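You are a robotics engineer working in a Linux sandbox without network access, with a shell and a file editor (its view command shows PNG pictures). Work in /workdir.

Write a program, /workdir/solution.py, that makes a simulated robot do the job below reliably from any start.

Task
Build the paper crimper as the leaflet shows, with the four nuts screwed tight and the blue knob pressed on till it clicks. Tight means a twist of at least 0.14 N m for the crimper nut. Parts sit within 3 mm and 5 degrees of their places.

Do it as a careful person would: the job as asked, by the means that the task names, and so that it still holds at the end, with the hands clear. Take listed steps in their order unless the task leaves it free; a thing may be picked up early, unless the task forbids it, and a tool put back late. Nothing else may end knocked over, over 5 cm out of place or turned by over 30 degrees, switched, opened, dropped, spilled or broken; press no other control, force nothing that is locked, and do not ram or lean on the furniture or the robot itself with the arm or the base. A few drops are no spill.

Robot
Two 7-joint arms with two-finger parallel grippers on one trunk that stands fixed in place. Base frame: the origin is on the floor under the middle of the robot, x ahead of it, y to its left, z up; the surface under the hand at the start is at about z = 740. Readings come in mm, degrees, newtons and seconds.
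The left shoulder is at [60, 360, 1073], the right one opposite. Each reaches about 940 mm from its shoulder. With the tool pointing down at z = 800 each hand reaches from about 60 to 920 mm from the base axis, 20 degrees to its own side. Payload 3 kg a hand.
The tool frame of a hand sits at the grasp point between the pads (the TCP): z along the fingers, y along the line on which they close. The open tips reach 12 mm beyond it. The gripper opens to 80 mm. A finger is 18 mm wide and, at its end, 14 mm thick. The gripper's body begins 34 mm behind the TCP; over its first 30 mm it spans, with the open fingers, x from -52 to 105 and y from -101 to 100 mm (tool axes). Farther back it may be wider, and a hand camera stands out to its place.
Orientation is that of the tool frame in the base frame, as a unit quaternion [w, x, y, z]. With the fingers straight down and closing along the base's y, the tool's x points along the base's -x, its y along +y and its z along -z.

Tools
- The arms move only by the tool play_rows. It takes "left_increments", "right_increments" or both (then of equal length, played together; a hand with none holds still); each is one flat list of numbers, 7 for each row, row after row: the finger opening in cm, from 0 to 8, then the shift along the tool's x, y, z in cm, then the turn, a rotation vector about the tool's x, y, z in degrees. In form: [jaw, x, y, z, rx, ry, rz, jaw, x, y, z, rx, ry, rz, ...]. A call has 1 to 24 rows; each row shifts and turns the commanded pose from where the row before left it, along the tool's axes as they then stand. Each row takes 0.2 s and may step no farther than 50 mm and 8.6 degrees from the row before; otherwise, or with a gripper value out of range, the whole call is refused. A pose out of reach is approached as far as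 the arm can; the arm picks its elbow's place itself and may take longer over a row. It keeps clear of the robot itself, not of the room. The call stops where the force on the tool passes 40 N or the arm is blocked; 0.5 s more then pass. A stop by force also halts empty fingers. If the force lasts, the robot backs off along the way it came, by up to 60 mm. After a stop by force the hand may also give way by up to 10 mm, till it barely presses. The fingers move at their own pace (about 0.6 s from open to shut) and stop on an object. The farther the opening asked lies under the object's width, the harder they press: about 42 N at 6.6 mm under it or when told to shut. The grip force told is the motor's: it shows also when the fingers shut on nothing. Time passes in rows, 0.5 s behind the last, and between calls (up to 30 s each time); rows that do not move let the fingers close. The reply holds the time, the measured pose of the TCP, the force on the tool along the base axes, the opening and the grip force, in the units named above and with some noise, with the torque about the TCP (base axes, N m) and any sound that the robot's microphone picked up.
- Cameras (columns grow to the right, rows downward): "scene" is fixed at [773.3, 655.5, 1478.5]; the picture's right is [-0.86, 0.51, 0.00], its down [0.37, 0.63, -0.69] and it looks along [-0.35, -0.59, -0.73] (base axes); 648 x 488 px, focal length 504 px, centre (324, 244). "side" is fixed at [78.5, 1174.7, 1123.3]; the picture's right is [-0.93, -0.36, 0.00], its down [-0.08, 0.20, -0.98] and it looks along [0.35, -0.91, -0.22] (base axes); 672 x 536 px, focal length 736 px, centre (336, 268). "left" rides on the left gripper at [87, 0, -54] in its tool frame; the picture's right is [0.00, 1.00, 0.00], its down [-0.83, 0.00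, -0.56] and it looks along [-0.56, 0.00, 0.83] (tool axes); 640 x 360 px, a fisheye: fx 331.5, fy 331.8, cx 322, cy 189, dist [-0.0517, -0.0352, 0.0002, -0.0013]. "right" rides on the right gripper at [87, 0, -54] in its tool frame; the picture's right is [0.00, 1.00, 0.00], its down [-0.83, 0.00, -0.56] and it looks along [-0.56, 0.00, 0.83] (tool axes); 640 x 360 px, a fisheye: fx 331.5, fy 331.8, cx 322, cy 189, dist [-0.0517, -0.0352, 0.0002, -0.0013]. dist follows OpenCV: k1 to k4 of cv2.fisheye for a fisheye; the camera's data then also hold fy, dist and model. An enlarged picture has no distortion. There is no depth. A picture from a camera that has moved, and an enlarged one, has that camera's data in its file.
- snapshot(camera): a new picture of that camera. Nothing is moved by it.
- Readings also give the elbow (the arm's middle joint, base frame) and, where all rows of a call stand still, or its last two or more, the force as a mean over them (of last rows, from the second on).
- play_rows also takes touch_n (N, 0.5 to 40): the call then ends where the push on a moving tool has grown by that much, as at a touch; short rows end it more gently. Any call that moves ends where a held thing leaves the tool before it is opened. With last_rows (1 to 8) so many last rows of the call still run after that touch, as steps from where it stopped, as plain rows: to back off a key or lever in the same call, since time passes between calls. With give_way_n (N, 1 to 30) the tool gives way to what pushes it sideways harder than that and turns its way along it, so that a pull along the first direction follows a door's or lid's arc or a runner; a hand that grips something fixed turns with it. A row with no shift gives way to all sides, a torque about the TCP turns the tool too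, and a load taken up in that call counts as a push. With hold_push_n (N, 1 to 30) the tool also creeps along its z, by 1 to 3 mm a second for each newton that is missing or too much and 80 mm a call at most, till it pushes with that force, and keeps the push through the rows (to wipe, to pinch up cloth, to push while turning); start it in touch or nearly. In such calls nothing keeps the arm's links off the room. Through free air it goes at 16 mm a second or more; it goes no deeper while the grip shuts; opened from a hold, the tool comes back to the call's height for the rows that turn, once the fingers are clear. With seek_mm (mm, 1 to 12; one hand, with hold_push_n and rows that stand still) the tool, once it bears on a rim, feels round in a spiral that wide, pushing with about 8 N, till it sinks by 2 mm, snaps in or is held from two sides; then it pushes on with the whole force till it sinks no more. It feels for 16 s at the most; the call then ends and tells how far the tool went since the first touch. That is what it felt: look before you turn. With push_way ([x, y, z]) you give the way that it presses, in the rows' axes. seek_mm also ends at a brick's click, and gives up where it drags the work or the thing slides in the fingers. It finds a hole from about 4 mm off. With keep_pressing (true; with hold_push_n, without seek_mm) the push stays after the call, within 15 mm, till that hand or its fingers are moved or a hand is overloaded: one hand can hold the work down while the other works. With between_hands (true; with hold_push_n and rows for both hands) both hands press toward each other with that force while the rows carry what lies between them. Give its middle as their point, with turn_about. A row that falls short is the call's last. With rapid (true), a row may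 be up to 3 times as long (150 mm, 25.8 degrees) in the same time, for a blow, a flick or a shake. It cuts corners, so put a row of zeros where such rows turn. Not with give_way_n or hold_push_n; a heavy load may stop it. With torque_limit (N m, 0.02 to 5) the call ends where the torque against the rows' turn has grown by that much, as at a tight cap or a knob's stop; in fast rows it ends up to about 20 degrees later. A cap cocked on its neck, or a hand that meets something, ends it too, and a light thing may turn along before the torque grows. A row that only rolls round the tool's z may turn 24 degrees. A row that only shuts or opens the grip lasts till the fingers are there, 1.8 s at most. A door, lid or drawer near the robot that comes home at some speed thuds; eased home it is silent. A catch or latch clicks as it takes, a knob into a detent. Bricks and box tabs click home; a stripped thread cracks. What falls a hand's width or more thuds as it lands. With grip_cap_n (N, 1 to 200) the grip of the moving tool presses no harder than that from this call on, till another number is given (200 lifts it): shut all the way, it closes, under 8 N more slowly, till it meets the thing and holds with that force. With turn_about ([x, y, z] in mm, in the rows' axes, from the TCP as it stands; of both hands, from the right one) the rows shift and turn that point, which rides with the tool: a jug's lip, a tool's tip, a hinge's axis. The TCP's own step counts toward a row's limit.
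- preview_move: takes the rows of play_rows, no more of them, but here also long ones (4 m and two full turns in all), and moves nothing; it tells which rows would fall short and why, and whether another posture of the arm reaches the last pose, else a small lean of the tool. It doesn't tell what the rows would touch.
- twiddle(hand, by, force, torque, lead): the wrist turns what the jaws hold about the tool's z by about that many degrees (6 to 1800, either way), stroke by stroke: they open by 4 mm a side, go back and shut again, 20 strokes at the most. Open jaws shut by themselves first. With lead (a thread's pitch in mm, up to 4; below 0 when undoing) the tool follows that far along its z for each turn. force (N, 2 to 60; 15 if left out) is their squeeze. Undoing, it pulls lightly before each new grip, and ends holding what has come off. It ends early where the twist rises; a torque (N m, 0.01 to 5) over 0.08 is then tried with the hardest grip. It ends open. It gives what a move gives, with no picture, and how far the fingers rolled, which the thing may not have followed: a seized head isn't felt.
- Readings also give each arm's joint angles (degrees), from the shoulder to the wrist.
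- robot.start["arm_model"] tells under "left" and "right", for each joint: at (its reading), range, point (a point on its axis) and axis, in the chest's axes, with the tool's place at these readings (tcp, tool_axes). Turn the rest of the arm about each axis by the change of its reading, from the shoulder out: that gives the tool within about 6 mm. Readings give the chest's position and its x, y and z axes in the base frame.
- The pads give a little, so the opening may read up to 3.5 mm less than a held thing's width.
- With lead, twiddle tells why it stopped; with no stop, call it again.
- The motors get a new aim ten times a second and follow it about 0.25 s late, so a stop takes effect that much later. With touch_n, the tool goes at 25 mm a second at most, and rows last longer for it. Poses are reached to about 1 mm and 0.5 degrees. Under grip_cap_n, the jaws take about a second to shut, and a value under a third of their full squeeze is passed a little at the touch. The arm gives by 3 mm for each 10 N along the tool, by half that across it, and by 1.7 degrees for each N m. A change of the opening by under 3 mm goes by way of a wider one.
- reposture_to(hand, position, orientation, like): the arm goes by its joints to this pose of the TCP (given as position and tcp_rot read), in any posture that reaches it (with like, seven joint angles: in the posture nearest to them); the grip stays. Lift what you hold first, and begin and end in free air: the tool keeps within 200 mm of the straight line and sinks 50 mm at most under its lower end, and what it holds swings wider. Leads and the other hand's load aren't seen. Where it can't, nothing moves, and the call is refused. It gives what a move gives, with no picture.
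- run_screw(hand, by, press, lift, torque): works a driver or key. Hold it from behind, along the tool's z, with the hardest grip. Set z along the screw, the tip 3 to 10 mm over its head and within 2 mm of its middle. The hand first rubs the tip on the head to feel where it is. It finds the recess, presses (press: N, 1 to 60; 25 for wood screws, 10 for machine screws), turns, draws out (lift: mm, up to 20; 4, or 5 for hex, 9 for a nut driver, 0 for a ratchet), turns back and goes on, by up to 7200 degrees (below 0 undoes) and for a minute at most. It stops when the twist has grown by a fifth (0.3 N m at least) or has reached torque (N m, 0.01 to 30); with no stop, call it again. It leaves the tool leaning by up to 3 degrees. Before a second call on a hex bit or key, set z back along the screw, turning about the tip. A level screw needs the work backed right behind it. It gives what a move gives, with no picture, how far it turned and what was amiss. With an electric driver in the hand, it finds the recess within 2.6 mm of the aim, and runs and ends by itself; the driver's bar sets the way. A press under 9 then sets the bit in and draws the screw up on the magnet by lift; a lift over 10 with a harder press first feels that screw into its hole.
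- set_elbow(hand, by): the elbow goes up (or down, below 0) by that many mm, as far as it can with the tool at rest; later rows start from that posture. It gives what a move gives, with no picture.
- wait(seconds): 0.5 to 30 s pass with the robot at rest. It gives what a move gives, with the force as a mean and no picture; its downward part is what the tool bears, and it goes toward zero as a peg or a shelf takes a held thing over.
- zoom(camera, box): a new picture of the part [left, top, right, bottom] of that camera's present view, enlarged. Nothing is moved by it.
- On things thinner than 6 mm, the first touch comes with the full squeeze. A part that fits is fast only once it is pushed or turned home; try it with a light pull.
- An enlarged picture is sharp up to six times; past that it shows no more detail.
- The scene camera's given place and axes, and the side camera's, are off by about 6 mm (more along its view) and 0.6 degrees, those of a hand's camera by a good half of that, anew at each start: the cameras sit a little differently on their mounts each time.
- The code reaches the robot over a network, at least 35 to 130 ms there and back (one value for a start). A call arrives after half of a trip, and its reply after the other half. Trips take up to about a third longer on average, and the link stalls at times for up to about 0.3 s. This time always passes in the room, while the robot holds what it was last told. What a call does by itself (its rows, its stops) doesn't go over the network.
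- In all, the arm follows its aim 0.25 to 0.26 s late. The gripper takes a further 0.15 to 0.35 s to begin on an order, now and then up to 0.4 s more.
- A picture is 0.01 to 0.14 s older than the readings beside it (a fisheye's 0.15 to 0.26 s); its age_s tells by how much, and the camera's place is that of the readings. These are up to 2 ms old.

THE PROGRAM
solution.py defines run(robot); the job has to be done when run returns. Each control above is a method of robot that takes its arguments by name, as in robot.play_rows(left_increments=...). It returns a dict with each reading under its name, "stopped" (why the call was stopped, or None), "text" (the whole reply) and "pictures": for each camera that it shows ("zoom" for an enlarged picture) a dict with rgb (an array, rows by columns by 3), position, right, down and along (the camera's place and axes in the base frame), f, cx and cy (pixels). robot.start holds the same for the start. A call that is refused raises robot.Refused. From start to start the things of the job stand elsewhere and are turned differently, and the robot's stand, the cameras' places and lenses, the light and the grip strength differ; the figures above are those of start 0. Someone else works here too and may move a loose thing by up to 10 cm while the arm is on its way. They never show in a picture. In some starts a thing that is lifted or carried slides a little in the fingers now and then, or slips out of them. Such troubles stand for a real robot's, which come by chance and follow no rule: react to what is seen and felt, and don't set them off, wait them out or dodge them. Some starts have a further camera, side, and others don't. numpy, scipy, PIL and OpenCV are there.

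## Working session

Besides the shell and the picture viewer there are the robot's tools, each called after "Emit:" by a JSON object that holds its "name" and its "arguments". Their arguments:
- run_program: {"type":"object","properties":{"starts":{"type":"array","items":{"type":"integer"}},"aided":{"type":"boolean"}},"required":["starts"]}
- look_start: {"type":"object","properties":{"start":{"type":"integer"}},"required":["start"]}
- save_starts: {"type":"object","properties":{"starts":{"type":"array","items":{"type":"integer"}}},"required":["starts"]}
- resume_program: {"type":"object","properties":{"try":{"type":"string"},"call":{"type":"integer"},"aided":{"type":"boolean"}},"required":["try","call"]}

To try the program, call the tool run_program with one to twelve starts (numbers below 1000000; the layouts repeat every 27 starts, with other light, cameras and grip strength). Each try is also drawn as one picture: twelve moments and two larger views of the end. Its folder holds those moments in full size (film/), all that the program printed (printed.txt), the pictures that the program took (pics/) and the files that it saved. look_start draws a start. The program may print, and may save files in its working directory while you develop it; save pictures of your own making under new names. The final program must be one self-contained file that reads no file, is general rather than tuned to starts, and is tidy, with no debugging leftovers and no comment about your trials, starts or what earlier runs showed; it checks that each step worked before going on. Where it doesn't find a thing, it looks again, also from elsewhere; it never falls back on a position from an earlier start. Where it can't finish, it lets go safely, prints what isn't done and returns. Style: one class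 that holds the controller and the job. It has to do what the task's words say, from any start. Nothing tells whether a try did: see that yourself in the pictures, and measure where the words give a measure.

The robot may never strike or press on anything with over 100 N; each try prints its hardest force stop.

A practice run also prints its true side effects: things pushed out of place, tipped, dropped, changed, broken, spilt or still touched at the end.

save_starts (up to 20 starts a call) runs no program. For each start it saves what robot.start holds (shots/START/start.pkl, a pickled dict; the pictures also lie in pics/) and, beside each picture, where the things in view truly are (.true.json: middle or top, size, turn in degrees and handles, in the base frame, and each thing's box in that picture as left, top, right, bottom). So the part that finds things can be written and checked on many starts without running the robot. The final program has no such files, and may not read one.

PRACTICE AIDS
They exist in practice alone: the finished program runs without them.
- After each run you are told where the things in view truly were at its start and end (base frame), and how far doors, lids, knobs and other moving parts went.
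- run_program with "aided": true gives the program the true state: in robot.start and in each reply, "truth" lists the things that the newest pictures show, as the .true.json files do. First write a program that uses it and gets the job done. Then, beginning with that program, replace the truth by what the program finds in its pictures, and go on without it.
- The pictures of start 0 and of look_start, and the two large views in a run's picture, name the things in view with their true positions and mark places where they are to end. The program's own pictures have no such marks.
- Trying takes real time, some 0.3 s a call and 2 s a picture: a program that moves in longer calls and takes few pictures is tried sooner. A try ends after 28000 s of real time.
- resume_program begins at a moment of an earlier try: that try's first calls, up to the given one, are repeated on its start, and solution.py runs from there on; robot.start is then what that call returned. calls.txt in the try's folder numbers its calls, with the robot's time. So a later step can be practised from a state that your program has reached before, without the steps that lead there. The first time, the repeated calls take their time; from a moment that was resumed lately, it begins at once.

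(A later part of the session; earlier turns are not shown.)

```bash
cd /workdir; ls; ls src runs v | head -100; cat src/10_head.py; cat src/20_geom.py
```

```text
cal0.py
grid.py
kin0.py
lib0.py
lib1.py
log.txt
mont.py
pics
runs
shots
show_truth.py
solution.py
src
start0
tab.py
v
vis0.py
runs:
003_start0
004_start0
005_start0
005_start4
006_start2
007_start2
008_start2
009_start2
010_start2

src:
10_head.py
20_geom.py

v:
a.png
b.png
c.png
"""Builds the paper crimper shown on the leaflet.

The hand cameras are calibrated on the four posts. Every part is then found by its colour, measured
by fitting its edges, picked with a grasp that clears everything known, measured again in the
fingers and set in its place under a force guard. A part that lies wrongly or out of reach is first
stood upright on a free spot. Lengths are in mm and angles in degrees; a pose is a 4 x 4 matrix.
"""
from itertools import product
from types import SimpleNamespace

import cv2
import numpy as np
from numpy.linalg import inv, norm
from scipy.optimize import least_squares
from scipy.spatial.transform import Rotation

HANDS = ("left", "right")
OTHER = {"left": "right", "right": "left"}
SIDE = {"left": 1, "right": -1}

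TABLE_Z = 740.0
BOARD_THICKNESS = 9.0

# The crimper's frame lies on the board under the middle of the base: x away from its front, y to the left.
PLATE_TOP = 14.0
POST_TOP = 98.0
POST_X, POST_Y = 25.0, 62.0
POSTS = [(x, y) for y in (POST_Y, -POST_Y) for x in (POST_X, -POST_X)]

# A bearing's frame has x along its length and z up; round parts have z along their axis.
LOWER, MIDDLE, CAP = "lower bearing", "middle bearing", "bearing cap"
DRIVE, TOP, NUT, KNOB = "drive roller", "top roller", "nut", "knob"
BEARINGS, ROLLERS = (LOWER, MIDDLE, CAP), (DRIVE, TOP)
HALF = {LOWER: (35, 8, 12), MIDDLE: (35, 8, 13.5), CAP: (35, 8, 8), NUT: (11, 11, 7.5),
        KNOB: (20.5, 20.5, 15.5), DRIVE: (13, 13, 52), TOP: (13, 13, 52)}
NOTCHED_FACES = {LOWER: (1,), MIDDLE: (1, -1), CAP: (-1,)}
SHAFT_ENDS = {DRIVE: (-100, 74), TOP: (-74, 74)}


class Setback(Exception):
    """A step did not work out; the job may try it again."""


# ---------------------------------------------------------------- poses and boxes

def pose(rotation=None, position=(0, 0, 0)):
    matrix = np.eye(4)
    if rotation is not None:
        matrix[:3, :3] = rotation
    matrix[:3, 3] = position
    return matrix


def shift(x=0.0, y=0.0, z=0.0):
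    return pose(None, (x, y, z))


def turn(x=0.0, y=0.0, z=0.0):
    """The pose that turns by this rotation vector."""
    return pose(cv2.Rodrigues(np.radians([float(x), float(y), float(z)]))[0])


def rotation_vector(matrix):
    return Rotation.from_matrix(matrix[:3, :3]).as_rotvec(degrees=True)


def apply(matrix, points):
    return np.asarray(points, float) @ matrix[:3, :3].T + matrix[:3, 3]


def unit(vector):
    return vector / np.maximum(norm(vector, axis=-1, keepdims=True), 1e-9)


def lean_of(axis):
    """The angle between a direction and straight up."""
    return np.degrees(np.arccos(np.clip(axis[2], -1, 1)))


def heading(matrix):
    return np.degrees(np.arctan2(matrix[1, 0], matrix[0, 0]))


DOWN = pose(np.diag([-1.0, 1.0, -1.0]))
MOUNT = pose(np.array([[0, -0.8270, -0.5622], [1, 0, 0], [0, -0.5622, 0.8270]]), (87, 0, -54.3))


def tool_pose(position, twist=0.0, swing=(0, 0, 0)):
    """A tool that points down, is twisted about the vertical and then swung aside."""
    return shift(*position) @ turn(*swing) @ turn(z=twist) @ DOWN


def tool_coordinates(tool):
    """Position, twist and swing of a tool pose as one vector."""
    swing = unit(np.cross([0, 0, -1], tool[:3, 2])) * lean_of(-tool[:3, 2])
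    return np.r_[tool[:3, 3], heading(turn(*-swing) @ tool @ DOWN), swing]


def box(frame, low, high):
    """A box as a 4 x 4 array: its pose, with the half sizes in the last row."""
    low, high = np.array(low, float), np.array(high, float)
    result = frame @ shift(*(low + high) / 2)
    result[3, :3] = np.abs(high - low) / 2
    return result


def moved(frame, boxes):
    result = np.array(boxes)
    result[:, :3] = frame[:3, :3] @ result[:, :3]
    result[:, :3, 3] += frame[:3, 3]
    return result


def corners(boxes):
    signs = np.array(list(product((-1, 1), repeat=3)))
    return np.array([(signs * b[3, :3]) @ b[:3, :3].T + b[:3, 3] for b in boxes])


def clearance(first, second):
    """The least gap between two sets of boxes, by separating axes; below 0 where they overlap."""
    first, second = np.asarray(first), np.asarray(second)
    if not len(first) or not len(second):
        return np.inf
    spans = [np.einsum("nij,nj->ni", np.abs(b[:, :3, :3]), b[:, 3, :3]) for b in (first, second)]
    apart = first[:, None, :3, 3] - second[None, :, :3, 3]
    rough = (np.abs(apart) - spans[0][:, None] - spans[1][None]).max(2)
    i, j = np.nonzero(rough < 25)
    if not len(i):
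        return rough.min()
    a, b = first[i, :3, :3].transpose(0, 2, 1), second[j, :3, :3].transpose(0, 2, 1)
    axes = unit(np.concatenate([a, b, np.cross(a[:, :, None], b[:, None]).reshape(-1, 9, 3)], 1))
    gaps = np.abs(axes @ apart[i, j, :, None])[..., 0]
    for frames, halves in ((a, first[i, 3, :3]), (b, second[j, 3, :3])):
        gaps -= (np.abs(axes @ frames.transpose(0, 2, 1)) * halves[:, None]).sum(2)
    gaps[norm(axes, axis=2) < 0.5] = -np.inf
    return min(gaps.max(1).min(), 25)


HAND_BODY = [box(np.eye(4), (-21, -102, -60), (21, 102, -34)),
             box(np.eye(4), (-31, -104, -125), (31, 102, -60)),
             box(np.eye(4), (-53, -17, -85), (-28, 17, -44)),
             box(MOUNT, (-13, -14, -28), (13, 14, 0)),
             box(np.eye(4), (30, -6, -100), (80, 6, -68)),
             box(np.eye(4), (-44, -92, -150), (44, 92, -108)),
             box(np.eye(4), (-46, -46, -270), (46, 46, -108))]


def finger_boxes(gap):
    return [box(np.eye(4), (-width, side * gap / 2, back), (width, side * (gap / 2 + thickness), front))
            for side in (1, -1) for width, thickness, back, front in
            ((9, 15, -9, 12), (10, 20, -14, -5), (10.5, 25, -34, -14))]


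def part_boxes(kind):
    half = np.array(HALF[kind], float)
    boxes = [box(np.eye(4), -half, half)]
    if kind in ROLLERS:
        boxes.append(box(np.eye(4), (-5, -5, SHAFT_ENDS[kind][0]), (5, 5, SHAFT_ENDS[kind][1])))
    return boxes


def lowest_point(kind, frame):
    """The height of the lowest point of a part in this pose."""
    up, half = frame[2, :3], HALF[kind]
    if kind in BEARINGS:
        return frame[2, 3] - np.abs(up) @ half
    return frame[2, 3] + min(z * up[2] - radius * norm(up[:2]) for radius, z in ROUND_OUTLINE[kind])


ROUND_OUTLINE = {NUT: [(7, -7.5), (10.5, -2.5), (10.5, 7.5)], KNOB: [(10, -15.5), (20, -0.5), (20, 15.5)],
                 DRIVE: [(13, -52), (13, 52)], TOP: [(13, -52), (13, 52)]}


# ---------------------------------------------------------------- the arms

def arm_model(start, hand):
    model, chest = start["arm_model"][hand], np.array(start["chest position"])
    return SimpleNamespace(at=np.array(model["at"]), limits=np.array(model["range"]),
                           points=np.array(model["point"]) + chest, axes=np.array(model["axis"]),
                           tool=pose(np.array(model["tool_axes"]).T, np.array(model["tcp"]) + chest))


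def forward(arm, joints):
    """The tool's pose, and a point and the direction of each joint's axis."""
    turns = Rotation.from_rotvec(arm.axes * (joints - arm.at)[:, None], degrees=True).as_matrix()
    rotation, offset, points, axes = np.eye(3), np.zeros(3), [], []
    for point, axis, own in zip(arm.points, arm.axes, turns):
        points.append(rotation @ point + offset)
        axes.append(rotation @ axis)
        rotation = rotation @ own
        offset = points[-1] - rotation @ point
    return pose(rotation, offset) @ arm.tool, np.array(points), np.array(axes)


def follow(arm, joints, tool):
    """The joints that take the tool to a pose close by, or None where that comes too near their stops."""
    low, high = (arm.limits + np.outer([8, 8, 8, 7, 8, 8, 10], [1, -1])).T
    low[3] = 50
    low, high = np.minimum(low, joints), np.maximum(high, joints)
    for _ in range(8):
        now, points, axes = forward(arm, joints)
        error = np.r_[(tool - now)[:3, 3] / 300, cv2.Rodrigues(tool[:3, :3] @ now[:3, :3].T)[0].ravel()]
        if norm(error) < 0.01:
            return joints
        jacobian = np.vstack([np.cross(axes, now[:3, 3] - points).T / 300, axes.T])
        step = jacobian.T @ np.linalg.solve(jacobian @ jacobian.T + 1e-3 * np.eye(6), error)
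        joints = np.clip(joints + np.degrees(step), low, high)
    return None


def wrist_boxes(arm, joints):
    _, points, axes = forward(arm, joints)
    frame = pose(np.stack([axes[4], axes[5], np.cross(axes[4], axes[5])], 1), points[4])
    return [box(frame, (-110, -70, -50), (50, 70, 50)), box(frame, (-50, -70, -50), (110, 70, 50))]


def tool_line(start, end, winding=0, step=40.0, step_angle=8.0):
    """Poses from one tool pose to another; the twist makes so many whole turns besides the shortest way."""
    a, b = tool_coordinates(start), tool_coordinates(end)
    b[3] = a[3] + (b[3] - a[3] + 180) % 360 - 180 + 360 * winding
    change = b - a
    count = int(max(1, np.ceil(norm(change[:3]) / step), np.ceil((abs(change[3]) + norm(change[4:])) / step_angle)))
    return [tool_pose(c[:3], c[3], c[4:]) for c in a + np.outer(np.arange(1, count + 1) / count, change)]
```

```bash
cd /workdir; cat lib0.py lib1.py vis0.py; cat solution.py | head -150
```

```text
import numpy as np, cv2, pickle, time
from scipy.spatial.transform import Rotation as Rot
DOWN=np.diag([-1.,1,-1])
_f=open("log.txt","w")
def L(*a): print(*a,file=_f,flush=True)
def quat2R(q): return Rot.from_quat([q[1],q[2],q[3],q[0]]).as_matrix()
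def rz(a): return Rot.from_euler('z',a,degrees=True).as_matrix()
def ry(a): return Rot.from_euler('y',a,degrees=True).as_matrix()
def rx(a): return Rot.from_euler('x',a,degrees=True).as_matrix()
class C:
    def __init__(s,robot):
        s.r=robot; s.last=robot.start; s.jaw={'left':80,'right':80}; s.n=0
    def pose(s,h): return np.array(s.last[h+'_position'],float),quat2R(s.last[h+'_tcp_rot'])
    def rows(s,h,p,R,jaw=None,step=45,astep=8):
        p0,R0=s.pose(h)
        if jaw is not None: s.jaw[h]=jaw
        if R is None: R=R0
        p=np.array(p,float)
        rv=Rot.from_matrix(R0.T@R).as_rotvec(degrees=True)
        n=int(max(1,np.ceil(np.linalg.norm(p-p0)/step),np.ceil(np.linalg.norm(rv)/astep)))
        out=[];Rc=R0
        for i in range(n):
            d=Rc.T@((p-p0)/n)/10
            out.append([s.jaw[h]/10,*d,*(rv/n)])
            Rc=Rc@Rot.from_rotvec(rv/n,degrees=True).as_matrix()
        return out
    def move(s,h,p,R=None,jaw=None,step=45,astep=8,**kw):
        rows=s.rows(h,p,R,jaw,step,astep)
        for i in range(0,len(rows),24):
            s.last=s.r.play_rows(**{h+'_increments':[float(x) for r in rows[i:i+24] for x in r]},**kw)
            if s.last['stopped']: break
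        L("move",h,np.round(p,1),"->",s.last[h+"_position"],s.last["stopped"],s.last["t"])
        return s.last
    def save(s,pic,name):
        cv2.imwrite(name+'.png',pic['rgb'][:,:,::-1]); pickle.dump(pic,open(name+'.pkl','wb'))
    def snap(s,cam,name):
        r=s.r.snapshot(camera=cam); s.save(r['pictures'][cam],name); return r
    def zoom(s,cam,box,name):
        r=s.r.zoom(camera=cam,box=box); s.save(r['pictures']['zoom'],name); return r
def lookpose(cam,target,R):
    return np.array(cam)-R@np.array([87,0,-54.])
def proj(pic,P):
    d=np.array(P,float)-pic['position']
    x,y,z=d@pic['right'],d@pic['down'],d@pic['along']
    if 'dist' in pic:
        r=np.hypot(x,y);t=np.arctan2(r,z);k=pic['dist']
        td=t*(1+k[0]*t**2+k[1]*t**4+k[2]*t**6+k[3]*t**8)
        s=td/np.maximum(r,1e-9)
        return np.stack([pic['cx']+pic['f']*x*s,pic['cy']+pic['fy']*y*s],-1)
    return np.stack([pic['cx']+pic['f']*x/z,pic['cy']+pic['f']*y/z],-1)
def zoomat(c,cam,P,rad,name,pic=None):
    if pic is None: pic=c.r.snapshot(camera=cam)['pictures'][cam]
    u=proj(pic,P); d=np.linalg.norm(np.array(P)-pic['position']); w=pic['f']*rad/d
    H,W=pic['rgb'].shape[:2]
    box=[int(max(0,u[0]-w)),int(max(0,u[1]-w)),int(min(W,u[0]+w)),int(min(H,u[1]+w))]
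    try:
        r=c.zoom(cam,box,name); pass
    except Exception as e: print(name,'fail',e)
    return pic
def aim(c,h,P,dist,yaw,tilt,jaw=None):
    R=rz(yaw)@ry(-tilt)@DOWN
    along=R@np.array([-0.5627,0,0.8267])
    cam=np.array(P)-dist*along
    return c.move(h,cam-R@np.array([87,0,-54.]),R,jaw)
class D(C):
    def __init__(s,robot):
        super().__init__(robot); s.cmd={h:s.pose(h) for h in('left','right')}
    def call(s,name,h,**kw):
        s.last=getattr(s.r,name)(**kw)
        t=s.last['text']
        extra=[l for l in t.split('\n') if not l.startswith(('left_','right_','chest','t:','left joints','right joints','stops so'))]
        r=s.last
        L('   ',name,r['t'],r[h+'_position'],r[h+'_tcp_rot'],'F',r[h+'_force'],'M',r[h+'_wrist_torque'],'gap',r[h+'_finger_gap'],r[h+'_grasp_force'],extra or '')
        return r
    def move(s,h,p=None,R=None,jaw=None,step=45,astep=8,hold=0,**kw):
        p0,R0=s.cmd[h]
        if jaw is not None: s.jaw[h]=jaw
        if R is None: R=R0
        p=np.array(p0 if p is None else p,float)
        rv=Rot.from_matrix(R0.T@R).as_rotvec(degrees=True)
        n=int(max(1,np.ceil(np.linalg.norm(p-p0)/step),np.ceil(np.linalg.norm(rv)/astep)))
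        rows=[];Rc=R0
        for i in range(n):
            rows.append([s.jaw[h]/10,*(Rc.T@((p-p0)/n)/10),*(rv/n)])
            Rc=Rc@Rot.from_rotvec(rv/n,degrees=True).as_matrix()
        rows+=[[s.jaw[h]/10,0,0,0,0,0,0]]*hold
        L('move',h,np.round(p,1),kw or '')
        s.cmd[h]=(p,R)
        for i in range(0,len(rows),24):
            r=s.call('play_rows',h,**{h+'_increments':[float(x) for r in rows[i:i+24] for x in r]},**kw)
            if r['stopped'] or 'hold_push_n' in kw or 'give_way_n' in kw: s.cmd[h]=s.pose(h)
            if r['stopped']: break
        return s.last
    def truth(s,name,cam='scene'):
        t=[(t['centre'],t['yaw'],t['tilt']) for t in s.r.snapshot(camera=cam)['truth'] if name in t['name']]
        L('TRUTH',name,t); return t
def nearest_yaw(a,lo,hi,per=180):
    while a>hi:a-=per
    while a<lo:a+=per
    return a
import numpy as np, cv2, pickle
from scipy.spatial.transform import Rotation as Rot
def T4(R=np.eye(3),p=(0,0,0)):
    T=np.eye(4);T[:3,:3]=R;T[:3,3]=p;return T
def exp6(v): return T4(Rot.from_rotvec(v[3:6],degrees=True).as_matrix(),v[:3])
def ap(T,P): return P@T[:3,:3].T+T[:3,3]
inv=np.linalg.inv
class View:
    def __init__(s,pic):
        s.rgb=pic['rgb'];s.f,s.c=pic['f'],np.array([pic['cx'],pic['cy']])
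        R=np.stack([pic['right'],pic['down'],pic['along']],1);u,_,vt=np.linalg.svd(R)
        s.T=T4(u@vt,pic['position'])
        l=np.log(cv2.GaussianBlur(s.rgb.astype(np.float32),(0,0),0.8)+20)
        r,g,b=l[...,0],l[...,1],l[...,2]
        s.F=np.dstack([(r+g+b)/3,1.5*(r-g),1.0*((r+g)/2-b)])
    def px(s,Pc): return s.c+s.f*Pc[...,:2]/Pc[...,2:]-OFF
    def search(s,uv,n,reach):
        k=np.arange(-reach-1,reach+1.01,0.5);t=n[:,::-1]*[1,-1]
        prof=0
        for a in (-1.2,0,1.2):
            q=((uv+a*t)[:,None]+k[None,:,None]*n[:,None]).astype(np.float32)
            prof=prof+cv2.remap(s.F,q[...,0],q[...,1],cv2.INTER_LINEAR,borderMode=cv2.BORDER_REPLICATE)/3
        g=np.linalg.norm(prof[:,2:]-prof[:,:-2],axis=2);k=k[1:-1]
        m=g[:,1:-1];peak=(m>=g[:,2:])&(m>g[:,:-2])
        sc=np.where(peak,np.sqrt(m)*np.exp(-0.5*(k[1:-1]/reach)**2),0)
        i=sc.argmax(1)+1;r=np.arange(len(uv))
        a,b,c=g[r,i-1],g[r,i],g[r,i+1]
        d=k[i]+0.5*np.clip(0.5*(a-c)/np.minimum(a-2*b+c,-1e-6),-1,1)
        ok=(sc.max(1)>0)&(uv>2).all(1)&(uv<np.array(s.rgb.shape[1::-1])-3).all(1)
        return d,b*ok
OFF=0.5
def line(a,b,n):
    a,b=np.array(a,float),np.array(b,float);t=(np.arange(n)+.5)/n
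    return a+t[:,None]*(b-a),np.tile((b-a)/np.linalg.norm(b-a),(n,1))
def circ(c,r,n,a0=0,a1=2*np.pi):
    a=a0+(a1-a0)*(np.arange(n)+.5)/n
    return np.array(c)+r*np.stack([np.cos(a),np.sin(a),0*a],1),np.stack([-np.sin(a),np.cos(a),0*a],1)
import numpy as np, cv2, pickle, time
from scipy.spatial.transform import Rotation as Rot
DOWN=np.diag([-1.,1,-1])
_f=open("log.txt","w")
def L(*a): print(*a,file=_f,flush=True)
def quat2R(q): return Rot.from_quat([q[1],q[2],q[3],q[0]]).as_matrix()
def rz(a): return Rot.from_euler('z',a,degrees=True).as_matrix()
def ry(a): return Rot.from_euler('y',a,degrees=True).as_matrix()
def rx(a): return Rot.from_euler('x',a,degrees=True).as_matrix()
class C:
    def __init__(s,robot):
        s.r=robot; s.last=robot.start; s.jaw={'left':80,'right':80}; s.n=0
    def pose(s,h): return np.array(s.last[h+'_position'],float),quat2R(s.last[h+'_tcp_rot'])
    def rows(s,h,p,R,jaw=None,step=45,astep=8):
        p0,R0=s.pose(h)
        if jaw is not None: s.jaw[h]=jaw
        if R is None: R=R0
        p=np.array(p,float)
        rv=Rot.from_matrix(R0.T@R).as_rotvec(degrees=True)
        n=int(max(1,np.ceil(np.linalg.norm(p-p0)/step),np.ceil(np.linalg.norm(rv)/astep)))
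        out=[];Rc=R0
        for i in range(n):
            d=Rc.T@((p-p0)/n)/10
            out.append([s.jaw[h]/10,*d,*(rv/n)])
            Rc=Rc@Rot.from_rotvec(rv/n,degrees=True).as_matrix()
        return out
    def move(s,h,p,R=None,jaw=None,step=45,astep=8,**kw):
        rows=s.rows(h,p,R,jaw,step,astep)
        for i in range(0,len(rows),24):
            s.last=s.r.play_rows(**{h+'_increments':[float(x) for r in rows[i:i+24] for x in r]},**kw)
            if s.last['stopped']: break
        L("move",h,np.round(p,1),"->",s.last[h+"_position"],s.last["stopped"],s.last["t"])
        return s.last
    def save(s,pic,name):
        cv2.imwrite(name+'.png',pic['rgb'][:,:,::-1]); pickle.dump(pic,open(name+'.pkl','wb'))
    def snap(s,cam,name):
        r=s.r.snapshot(camera=cam); s.save(r['pictures'][cam],name); return r
    def zoom(s,cam,box,name):
        r=s.r.zoom(camera=cam,box=box); s.save(r['pictures']['zoom'],name); return r
def lookpose(cam,target,R):
    return np.array(cam)-R@np.array([87,0,-54.])
def proj(pic,P):
    d=np.array(P,float)-pic['position']
    x,y,z=d@pic['right'],d@pic['down'],d@pic['along']
    if 'dist' in pic:
        r=np.hypot(x,y);t=np.arctan2(r,z);k=pic['dist']
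        td=t*(1+k[0]*t**2+k[1]*t**4+k[2]*t**6+k[3]*t**8)
        s=td/np.maximum(r,1e-9)
        return np.stack([pic['cx']+pic['f']*x*s,pic['cy']+pic['fy']*y*s],-1)
    return np.stack([pic['cx']+pic['f']*x/z,pic['cy']+pic['f']*y/z],-1)
def zoomat(c,cam,P,rad,name,pic=None):
    if pic is None: pic=c.r.snapshot(camera=cam)['pictures'][cam]
    u=proj(pic,P); d=np.linalg.norm(np.array(P)-pic['position']); w=pic['f']*rad/d
    H,W=pic['rgb'].shape[:2]
    box=[int(max(0,u[0]-w)),int(max(0,u[1]-w)),int(min(W,u[0]+w)),int(min(H,u[1]+w))]
    try:
        r=c.zoom(cam,box,name); pass
    except Exception as e: print(name,'fail',e)
    return pic
def aim(c,h,P,dist,yaw,tilt,jaw=None):
    R=rz(yaw)@ry(-tilt)@DOWN
    along=R@np.array([-0.5627,0,0.8267])
    cam=np.array(P)-dist*along
    return c.move(h,cam-R@np.array([87,0,-54.]),R,jaw)
class D(C):
    def __init__(s,robot):
        super().__init__(robot); s.cmd={h:s.pose(h) for h in('left','right')}
    def call(s,name,h,**kw):
        s.last=getattr(s.r,name)(**kw)
        t=s.last['text']
        extra=[l for l in t.split('\n') if not l.startswith(('left_','right_','chest','t:','left joints','right joints','stops so'))]
        r=s.last
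        L('   ',name,r['t'],r[h+'_position'],r[h+'_tcp_rot'],'F',r[h+'_force'],'M',r[h+'_wrist_torque'],'gap',r[h+'_finger_gap'],r[h+'_grasp_force'],extra or '')
        return r
    def move(s,h,p=None,R=None,jaw=None,step=45,astep=8,hold=0,**kw):
        p0,R0=s.cmd[h]
        if jaw is not None: s.jaw[h]=jaw
        if R is None: R=R0
        p=np.array(p0 if p is None else p,float)
        rv=Rot.from_matrix(R0.T@R).as_rotvec(degrees=True)
        n=int(max(1,np.ceil(np.linalg.norm(p-p0)/step),np.ceil(np.linalg.norm(rv)/astep)))
        rows=[];Rc=R0
        for i in range(n):
            rows.append([s.jaw[h]/10,*(Rc.T@((p-p0)/n)/10),*(rv/n)])
            Rc=Rc@Rot.from_rotvec(rv/n,degrees=True).as_matrix()
        rows+=[[s.jaw[h]/10,0,0,0,0,0,0]]*hold
        L('move',h,np.round(p,1),kw or '')
        s.cmd[h]=(p,R)
        for i in range(0,len(rows),24):
            r=s.call('play_rows',h,**{h+'_increments':[float(x) for r in rows[i:i+24] for x in r]},**kw)
            if r['stopped'] or 'hold_push_n' in kw or 'give_way_n' in kw: s.cmd[h]=s.pose(h)
            if r['stopped']: break
        return s.last
    def truth(s,name,cam='scene'):
        t=[(t['centre'],t['yaw'],t['tilt']) for t in s.r.snapshot(camera=cam)['truth'] if name in t['name']]
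        L('TRUTH',name,t); return t
def nearest_yaw(a,lo,hi,per=180):
    while a>hi:a-=per
    while a<lo:a+=per
    return a
def run(robot):
    c=D(robot)
    # right camera looks level along +y at the left hand
    R=rz(-90)@ry(124.24)@DOWN
    c.move('left',[500,300,1000],DOWN,jaw=40)
    c.move('right',[500,-200,1100],rz(-90)@ry(60)@DOWN)
    c.move('right',[500,-120,1090],R,hold=3)
    for k,(yaw,tilt) in enumerate([(0,0),(90,0),(-90,0),(180,0)]):
        for a in np.linspace(0,1,3)[1:]:
            pass
        if yaw==-90: c.move('left',[500,300,1000],DOWN)
        if yaw==180: c.move('left',[500,300,1000],rz(-135)@DOWN)
        r=c.move('left',[500,300,1000],rz(yaw)@DOWN,hold=3)
        p=robot.snapshot(camera='left')['pictures']['left']
        pickle.dump((r['left_position'],r['left_tcp_rot']),open(f'p{k}.pkl','wb'))
        zoomat(c,'right',[500,300,1090],150,f'g{k}')
        zoomat(c,'right',[500,300,1020],50,f'h{k}')
```

View /workdir/start0/pics/000_scene.png

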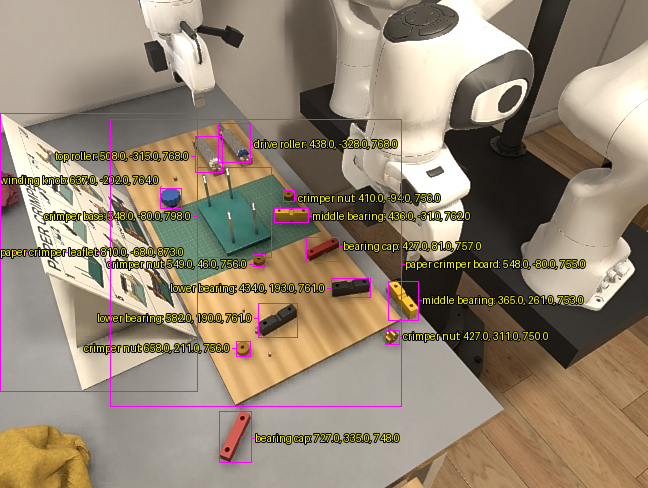

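```bash
cd /workdir; ls runs/*; cat tab.py; cat shots/0/pics/*scene*.true.json | head -80; ls shots/0 shots/0/pics
```

```text
runs/003_start0:
base.pkl
base.png
basez.pkl
basez.png
calls.txt
film
film.png
leaf.pkl
leaf.png
lz0.pkl
lz0.png
lz1.pkl
lz1.png
lz2.pkl
lz2.png
lz3.pkl
lz3.png
lz4.pkl
lz4.png
lz5.pkl
lz5.png
lz6.pkl
lz6.png
lz7.pkl
lz7.png
lz8.pkl
lz8.png
pics
printed.txt
roll.pkl
roll.png
rollz.pkl
rollz.png
sidez.pkl
sidez.png
solution.py

runs/004_start0:
calls.txt
cap.pkl
cap.png
film
film.png
gear1.pkl
gear1.png
gear2.pkl
gear2.png
knob.pkl
knob.png
leaf0.pkl
leaf0.png
leaf1.pkl
leaf1.png
leaf2.pkl
leaf2.png
leaf3.pkl
leaf3.png
leaf4.pkl
leaf4.png
leaf5.pkl
leaf5.png
leaf6.pkl
leaf6.png
leaf7.pkl
leaf7.png
leaf8.pkl
leaf8.png
leaf9.pkl
leaf9.png
lower.pkl
lower.png
mid.pkl
mid.png
nut.pkl
nut.png
nutside.pkl
nutside.png
nutside2.pkl
nutside2.png
pics
post.pkl
post.png
printed.txt
shaft1.pkl
shaft1.png
shaft2.pkl
shaft2.png
shaft3.pkl
shaft3.png
shaft4.pkl
shaft4.png
side0.pkl
side0.png
side1.pkl
side1.png
side2.pkl
side2.png
side3.pkl
side3.png
side4.pkl
side4.png
side5.pkl
side5.png
side6.pkl
side6.png
solution.py

runs/005_start0:
calls.txt
film
film.png
g0.pkl
g0.png
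g1.pkl
g1.png
g2.pkl
g2.png
g3.pkl
g3.png
left0.pkl
left0.png
left1.pkl
left1.png
left2.pkl
left2.png
left3.pkl
left3.png
left4.pkl
left4.png
left5.pkl
left5.png
left6.pkl
left6.png
left7.pkl
left7.png
log.pkl
pics
printed.txt
right0.pkl
right0.png
right1.pkl
right1.png
right2.pkl
right2.png
right3.pkl
right3.png
right4.pkl
right4.png
right5.pkl
right5.png
right6.pkl
right6.png
right7.pkl
right7.png
solution.py

runs/005_start4:
calls.txt
film
film.png
g0.pkl
g0.png
g1.pkl
g1.png
g2.pkl
g2.png
g3.pkl
g3.png
left0.pkl
left0.png
left1.pkl
left1.png
left2.pkl
left2.png
left3.pkl
left3.png
left4.pkl
left4.png
left5.pkl
left5.png
left6.pkl
left6.png
left7.pkl
left7.png
log.pkl
pics
printed.txt
right0.pkl
right0.png
right1.pkl
right1.png
right2.pkl
right2.png
right3.pkl
right3.png
right4.pkl
right4.png
right5.pkl
right5.png
right6.pkl
right6.png
right7.pkl
right7.png
solution.py

runs/006_start2:
calls.txt
film
film.png
log.txt
pics
printed.txt
solution.py

runs/007_start2:
calls.txt
cap-1.pkl
cap-1.png
cap-1s.pkl
cap-1s.png
cap1.pkl
cap1.png
cap1s.pkl
cap1s.png
dr.pkl
dr.png
drs.pkl
drs.png
end.pkl
end.png
film
film.png
log.txt
low-1.pkl
low-1.png
low-1s.pkl
low-1s.png
low1.pkl
low1.png
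low1s.pkl
low1s.png
mid-1.pkl
mid-1.png
mid-1s.pkl
mid-1s.png
mid1.pkl
mid1.png
mid1s.pkl
mid1s.png
pics
printed.txt
solution.py
tr.pkl
tr.png
trs.pkl
trs.png

runs/008_start2:
a.pkl
a.png
b.pkl
b.png
c.pkl
c.png
calls.txt
d.pkl
d.png
e.pkl
e.png
f.pkl
f.png
film
film.png
log.txt
pics
printed.txt
solution.py

runs/009_start2:
a.pkl
a.png
c.pkl
c.png
calls.txt
e.pkl
e.png
f.pkl
f.png
film
film.png
k0.pkl
k0.png
k1.pkl
k1.png
k2.pkl
k2.png
k3.pkl
k3.png
log.txt
pics
printed.txt
solution.py

runs/010_start2:
calls.txt
film
film.png
g0.pkl
g0.png
g1.pkl
g1.png
g2.pkl
g2.png
g3.pkl
g3.png
h0.pkl
h0.png
h1.pkl
h1.png
h2.pkl
h2.png
h3.pkl
h3.png
log.txt
p0.pkl
p1.pkl
p2.pkl
p3.pkl
pics
printed.txt
solution.py
import json,sys,pickle
for s in range(0,40):
    T={}
    cams=[]
    for c in ['scene','left','right','side']:
        try: d=json.load(open(f'shots/{s}/pics/000_{c}.true.json'))
        except: continue
        cams.append(c)
        for t in d['things']: T[(t['name'],tuple(t['centre']))]=t
    st=pickle.load(open(f'shots/{s}/start.pkl','rb'))
    b=[t for k,t in T.items() if t['name']=='crimper base'][0]
    lf=[t for k,t in T.items() if 'leaflet' in t['name']][0]
    print('START',s,len(cams),len(T),'base',b['centre'],b['yaw'],'leaf',lf['centre'],lf['yaw'],st['left_position'],st['right_position'],st['chest position'],st['pictures']['scene']['position'])
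    print('      ',[(t['name'],t['centre'],t['yaw'],t['tilt']) for k,t in sorted(T.items()) if t['tilt'] and 'roller' not in t['name']], [t['name'] for t in T.values() if t['name'] not in ('bearing cap','crimper base','crimper nut','drive roller','lower bearing','middle bearing','paper crimper board','paper crimper leaflet','top roller','winding knob')] or '')
{"time_s": 0.0, "things": [{"name": "lower bearing", "centre": [434.0, 193.0, 761.0], "size": [16.0, 70.0, 24.0], "yaw": 70.0, "tilt": 0, "foot_top_z": [749.0, 773.0], "box": [331, 278, 370, 297]}, {"name": "lower bearing", "centre": [582.0, 190.0, 761.0], "size": [16.0, 70.0, 24.0], "yaw": 96.0, "tilt": 0, "foot_top_z": [749.0, 773.0], "box": [258, 303, 297, 337]}, {"name": "drive roller", "centre": [438.0, -328.0, 768.0], "size": [26.0, 26.0, 174.0], "yaw": -177.0, "tilt": 90, "foot_top_z": [755.0, 781.0], "box": [218, 123, 250, 162]}, {"name": "middle bearing", "centre": [436.0, -31.0, 762.0], "size": [16.0, 70.0, 27.0], "yaw": -120.0, "tilt": 0, "foot_top_z": [749.0, 776.0], "box": [274, 208, 308, 222]}, {"name": "middle bearing", "centre": [365.0, 261.0, 753.0], "size": [16.0, 70.0, 27.0], "yaw": 177.0, "tilt": 0, "foot_top_z": [740.0, 767.0], "box": [388, 281, 418, 320]}, {"name": "top roller", "centre": [508.0, -315.0, 768.0], "size": [26.0, 26.0, 148.0], "yaw": -179.0, "tilt": 90, "foot_top_z": [755.0, 781.0], "box": [195, 136, 222, 172]}, {"name": "bearing cap", "centre": [427.0, 81.0, 757.0], "size": [16.0, 70.0, 16.0], "yaw": 93.0, "tilt": 0, "foot_top_z": [749.0, 765.0], "box": [306, 237, 339, 261]}, {"name": "bearing cap", "centre": [727.0, 335.0, 748.0], "size": [16.0, 70.0, 16.0], "yaw": 130.0, "tilt": 0, "foot_top_z": [740.0, 756.0], "box": [219, 411, 251, 462]}, {"name": "crimper nut", "centre": [658.0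, 211.0, 756.0], "size": [22.0, 22.0, 15.0], "yaw": -2.0, "tilt": 0, "foot_top_z": [749.0, 764.0], "box": [236, 341, 250, 356]}, {"name": "crimper nut", "centre": [427.0, 311.0, 750.0], "size": [22.0, 22.0, 15.0], "yaw": 7.0, "tilt": 90, "foot_top_z": [736.0, 765.0], "box": [385, 330, 399, 344]}, {"name": "crimper nut", "centre": [549.0, 46.0, 756.0], "size": [22.0, 22.0, 15.0], "yaw": -175.0, "tilt": 0, "foot_top_z": [749.0, 764.0], "box": [253, 254, 265, 266]}, {"name": "crimper nut", "centre": [410.0, -94.0, 756.0], "size": [22.0, 22.0, 15.0], "yaw": 179.0, "tilt": 0, "foot_top_z": [749.0, 764.0], "box": [283, 190, 294, 201]}, {"name": "winding knob", "centre": [637.0, -202.0, 764.0], "size": [41.0, 41.0, 31.0], "yaw": -59.0, "tilt": 0, "foot_top_z": [749.0, 780.0], "box": [160, 188, 181, 208]}, {"name": "crimper base", "centre": [548.0, -80.0, 798.0], "size": [164.0, 96.0, 98.0], "yaw": -90.0, "tilt": 0, "foot_top_z": [749.0, 847.0], "box": [197, 167, 271, 257]}, {"name": "paper crimper board", "centre": [548.0, -80.0, 755.0], "size": [740.0, 320.0, 30.0], "yaw": -90.0, "tilt": 0, "foot_top_z": [740.0, 770.0], "box": [110, 119, 401, 406]}, {"name": "paper crimper leaflet", "centre": [810.0, -68.0, 873.0], "size": [420.0, 193.0, 265.0], "yaw": -90.0, "tilt": 0, "foot_top_z": [740.0, 1005.0], "box": [0, 113, 197, 391]}]}shots/0:
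pics
start.pkl

shots/0/pics:
000_left.json
000_left.png
000_left.true.json
000_right.json
000_right.png
000_right.true.json
000_scene.json
000_scene.png
000_scene.true.json
000_side.json
000_side.png
000_side.true.json
```

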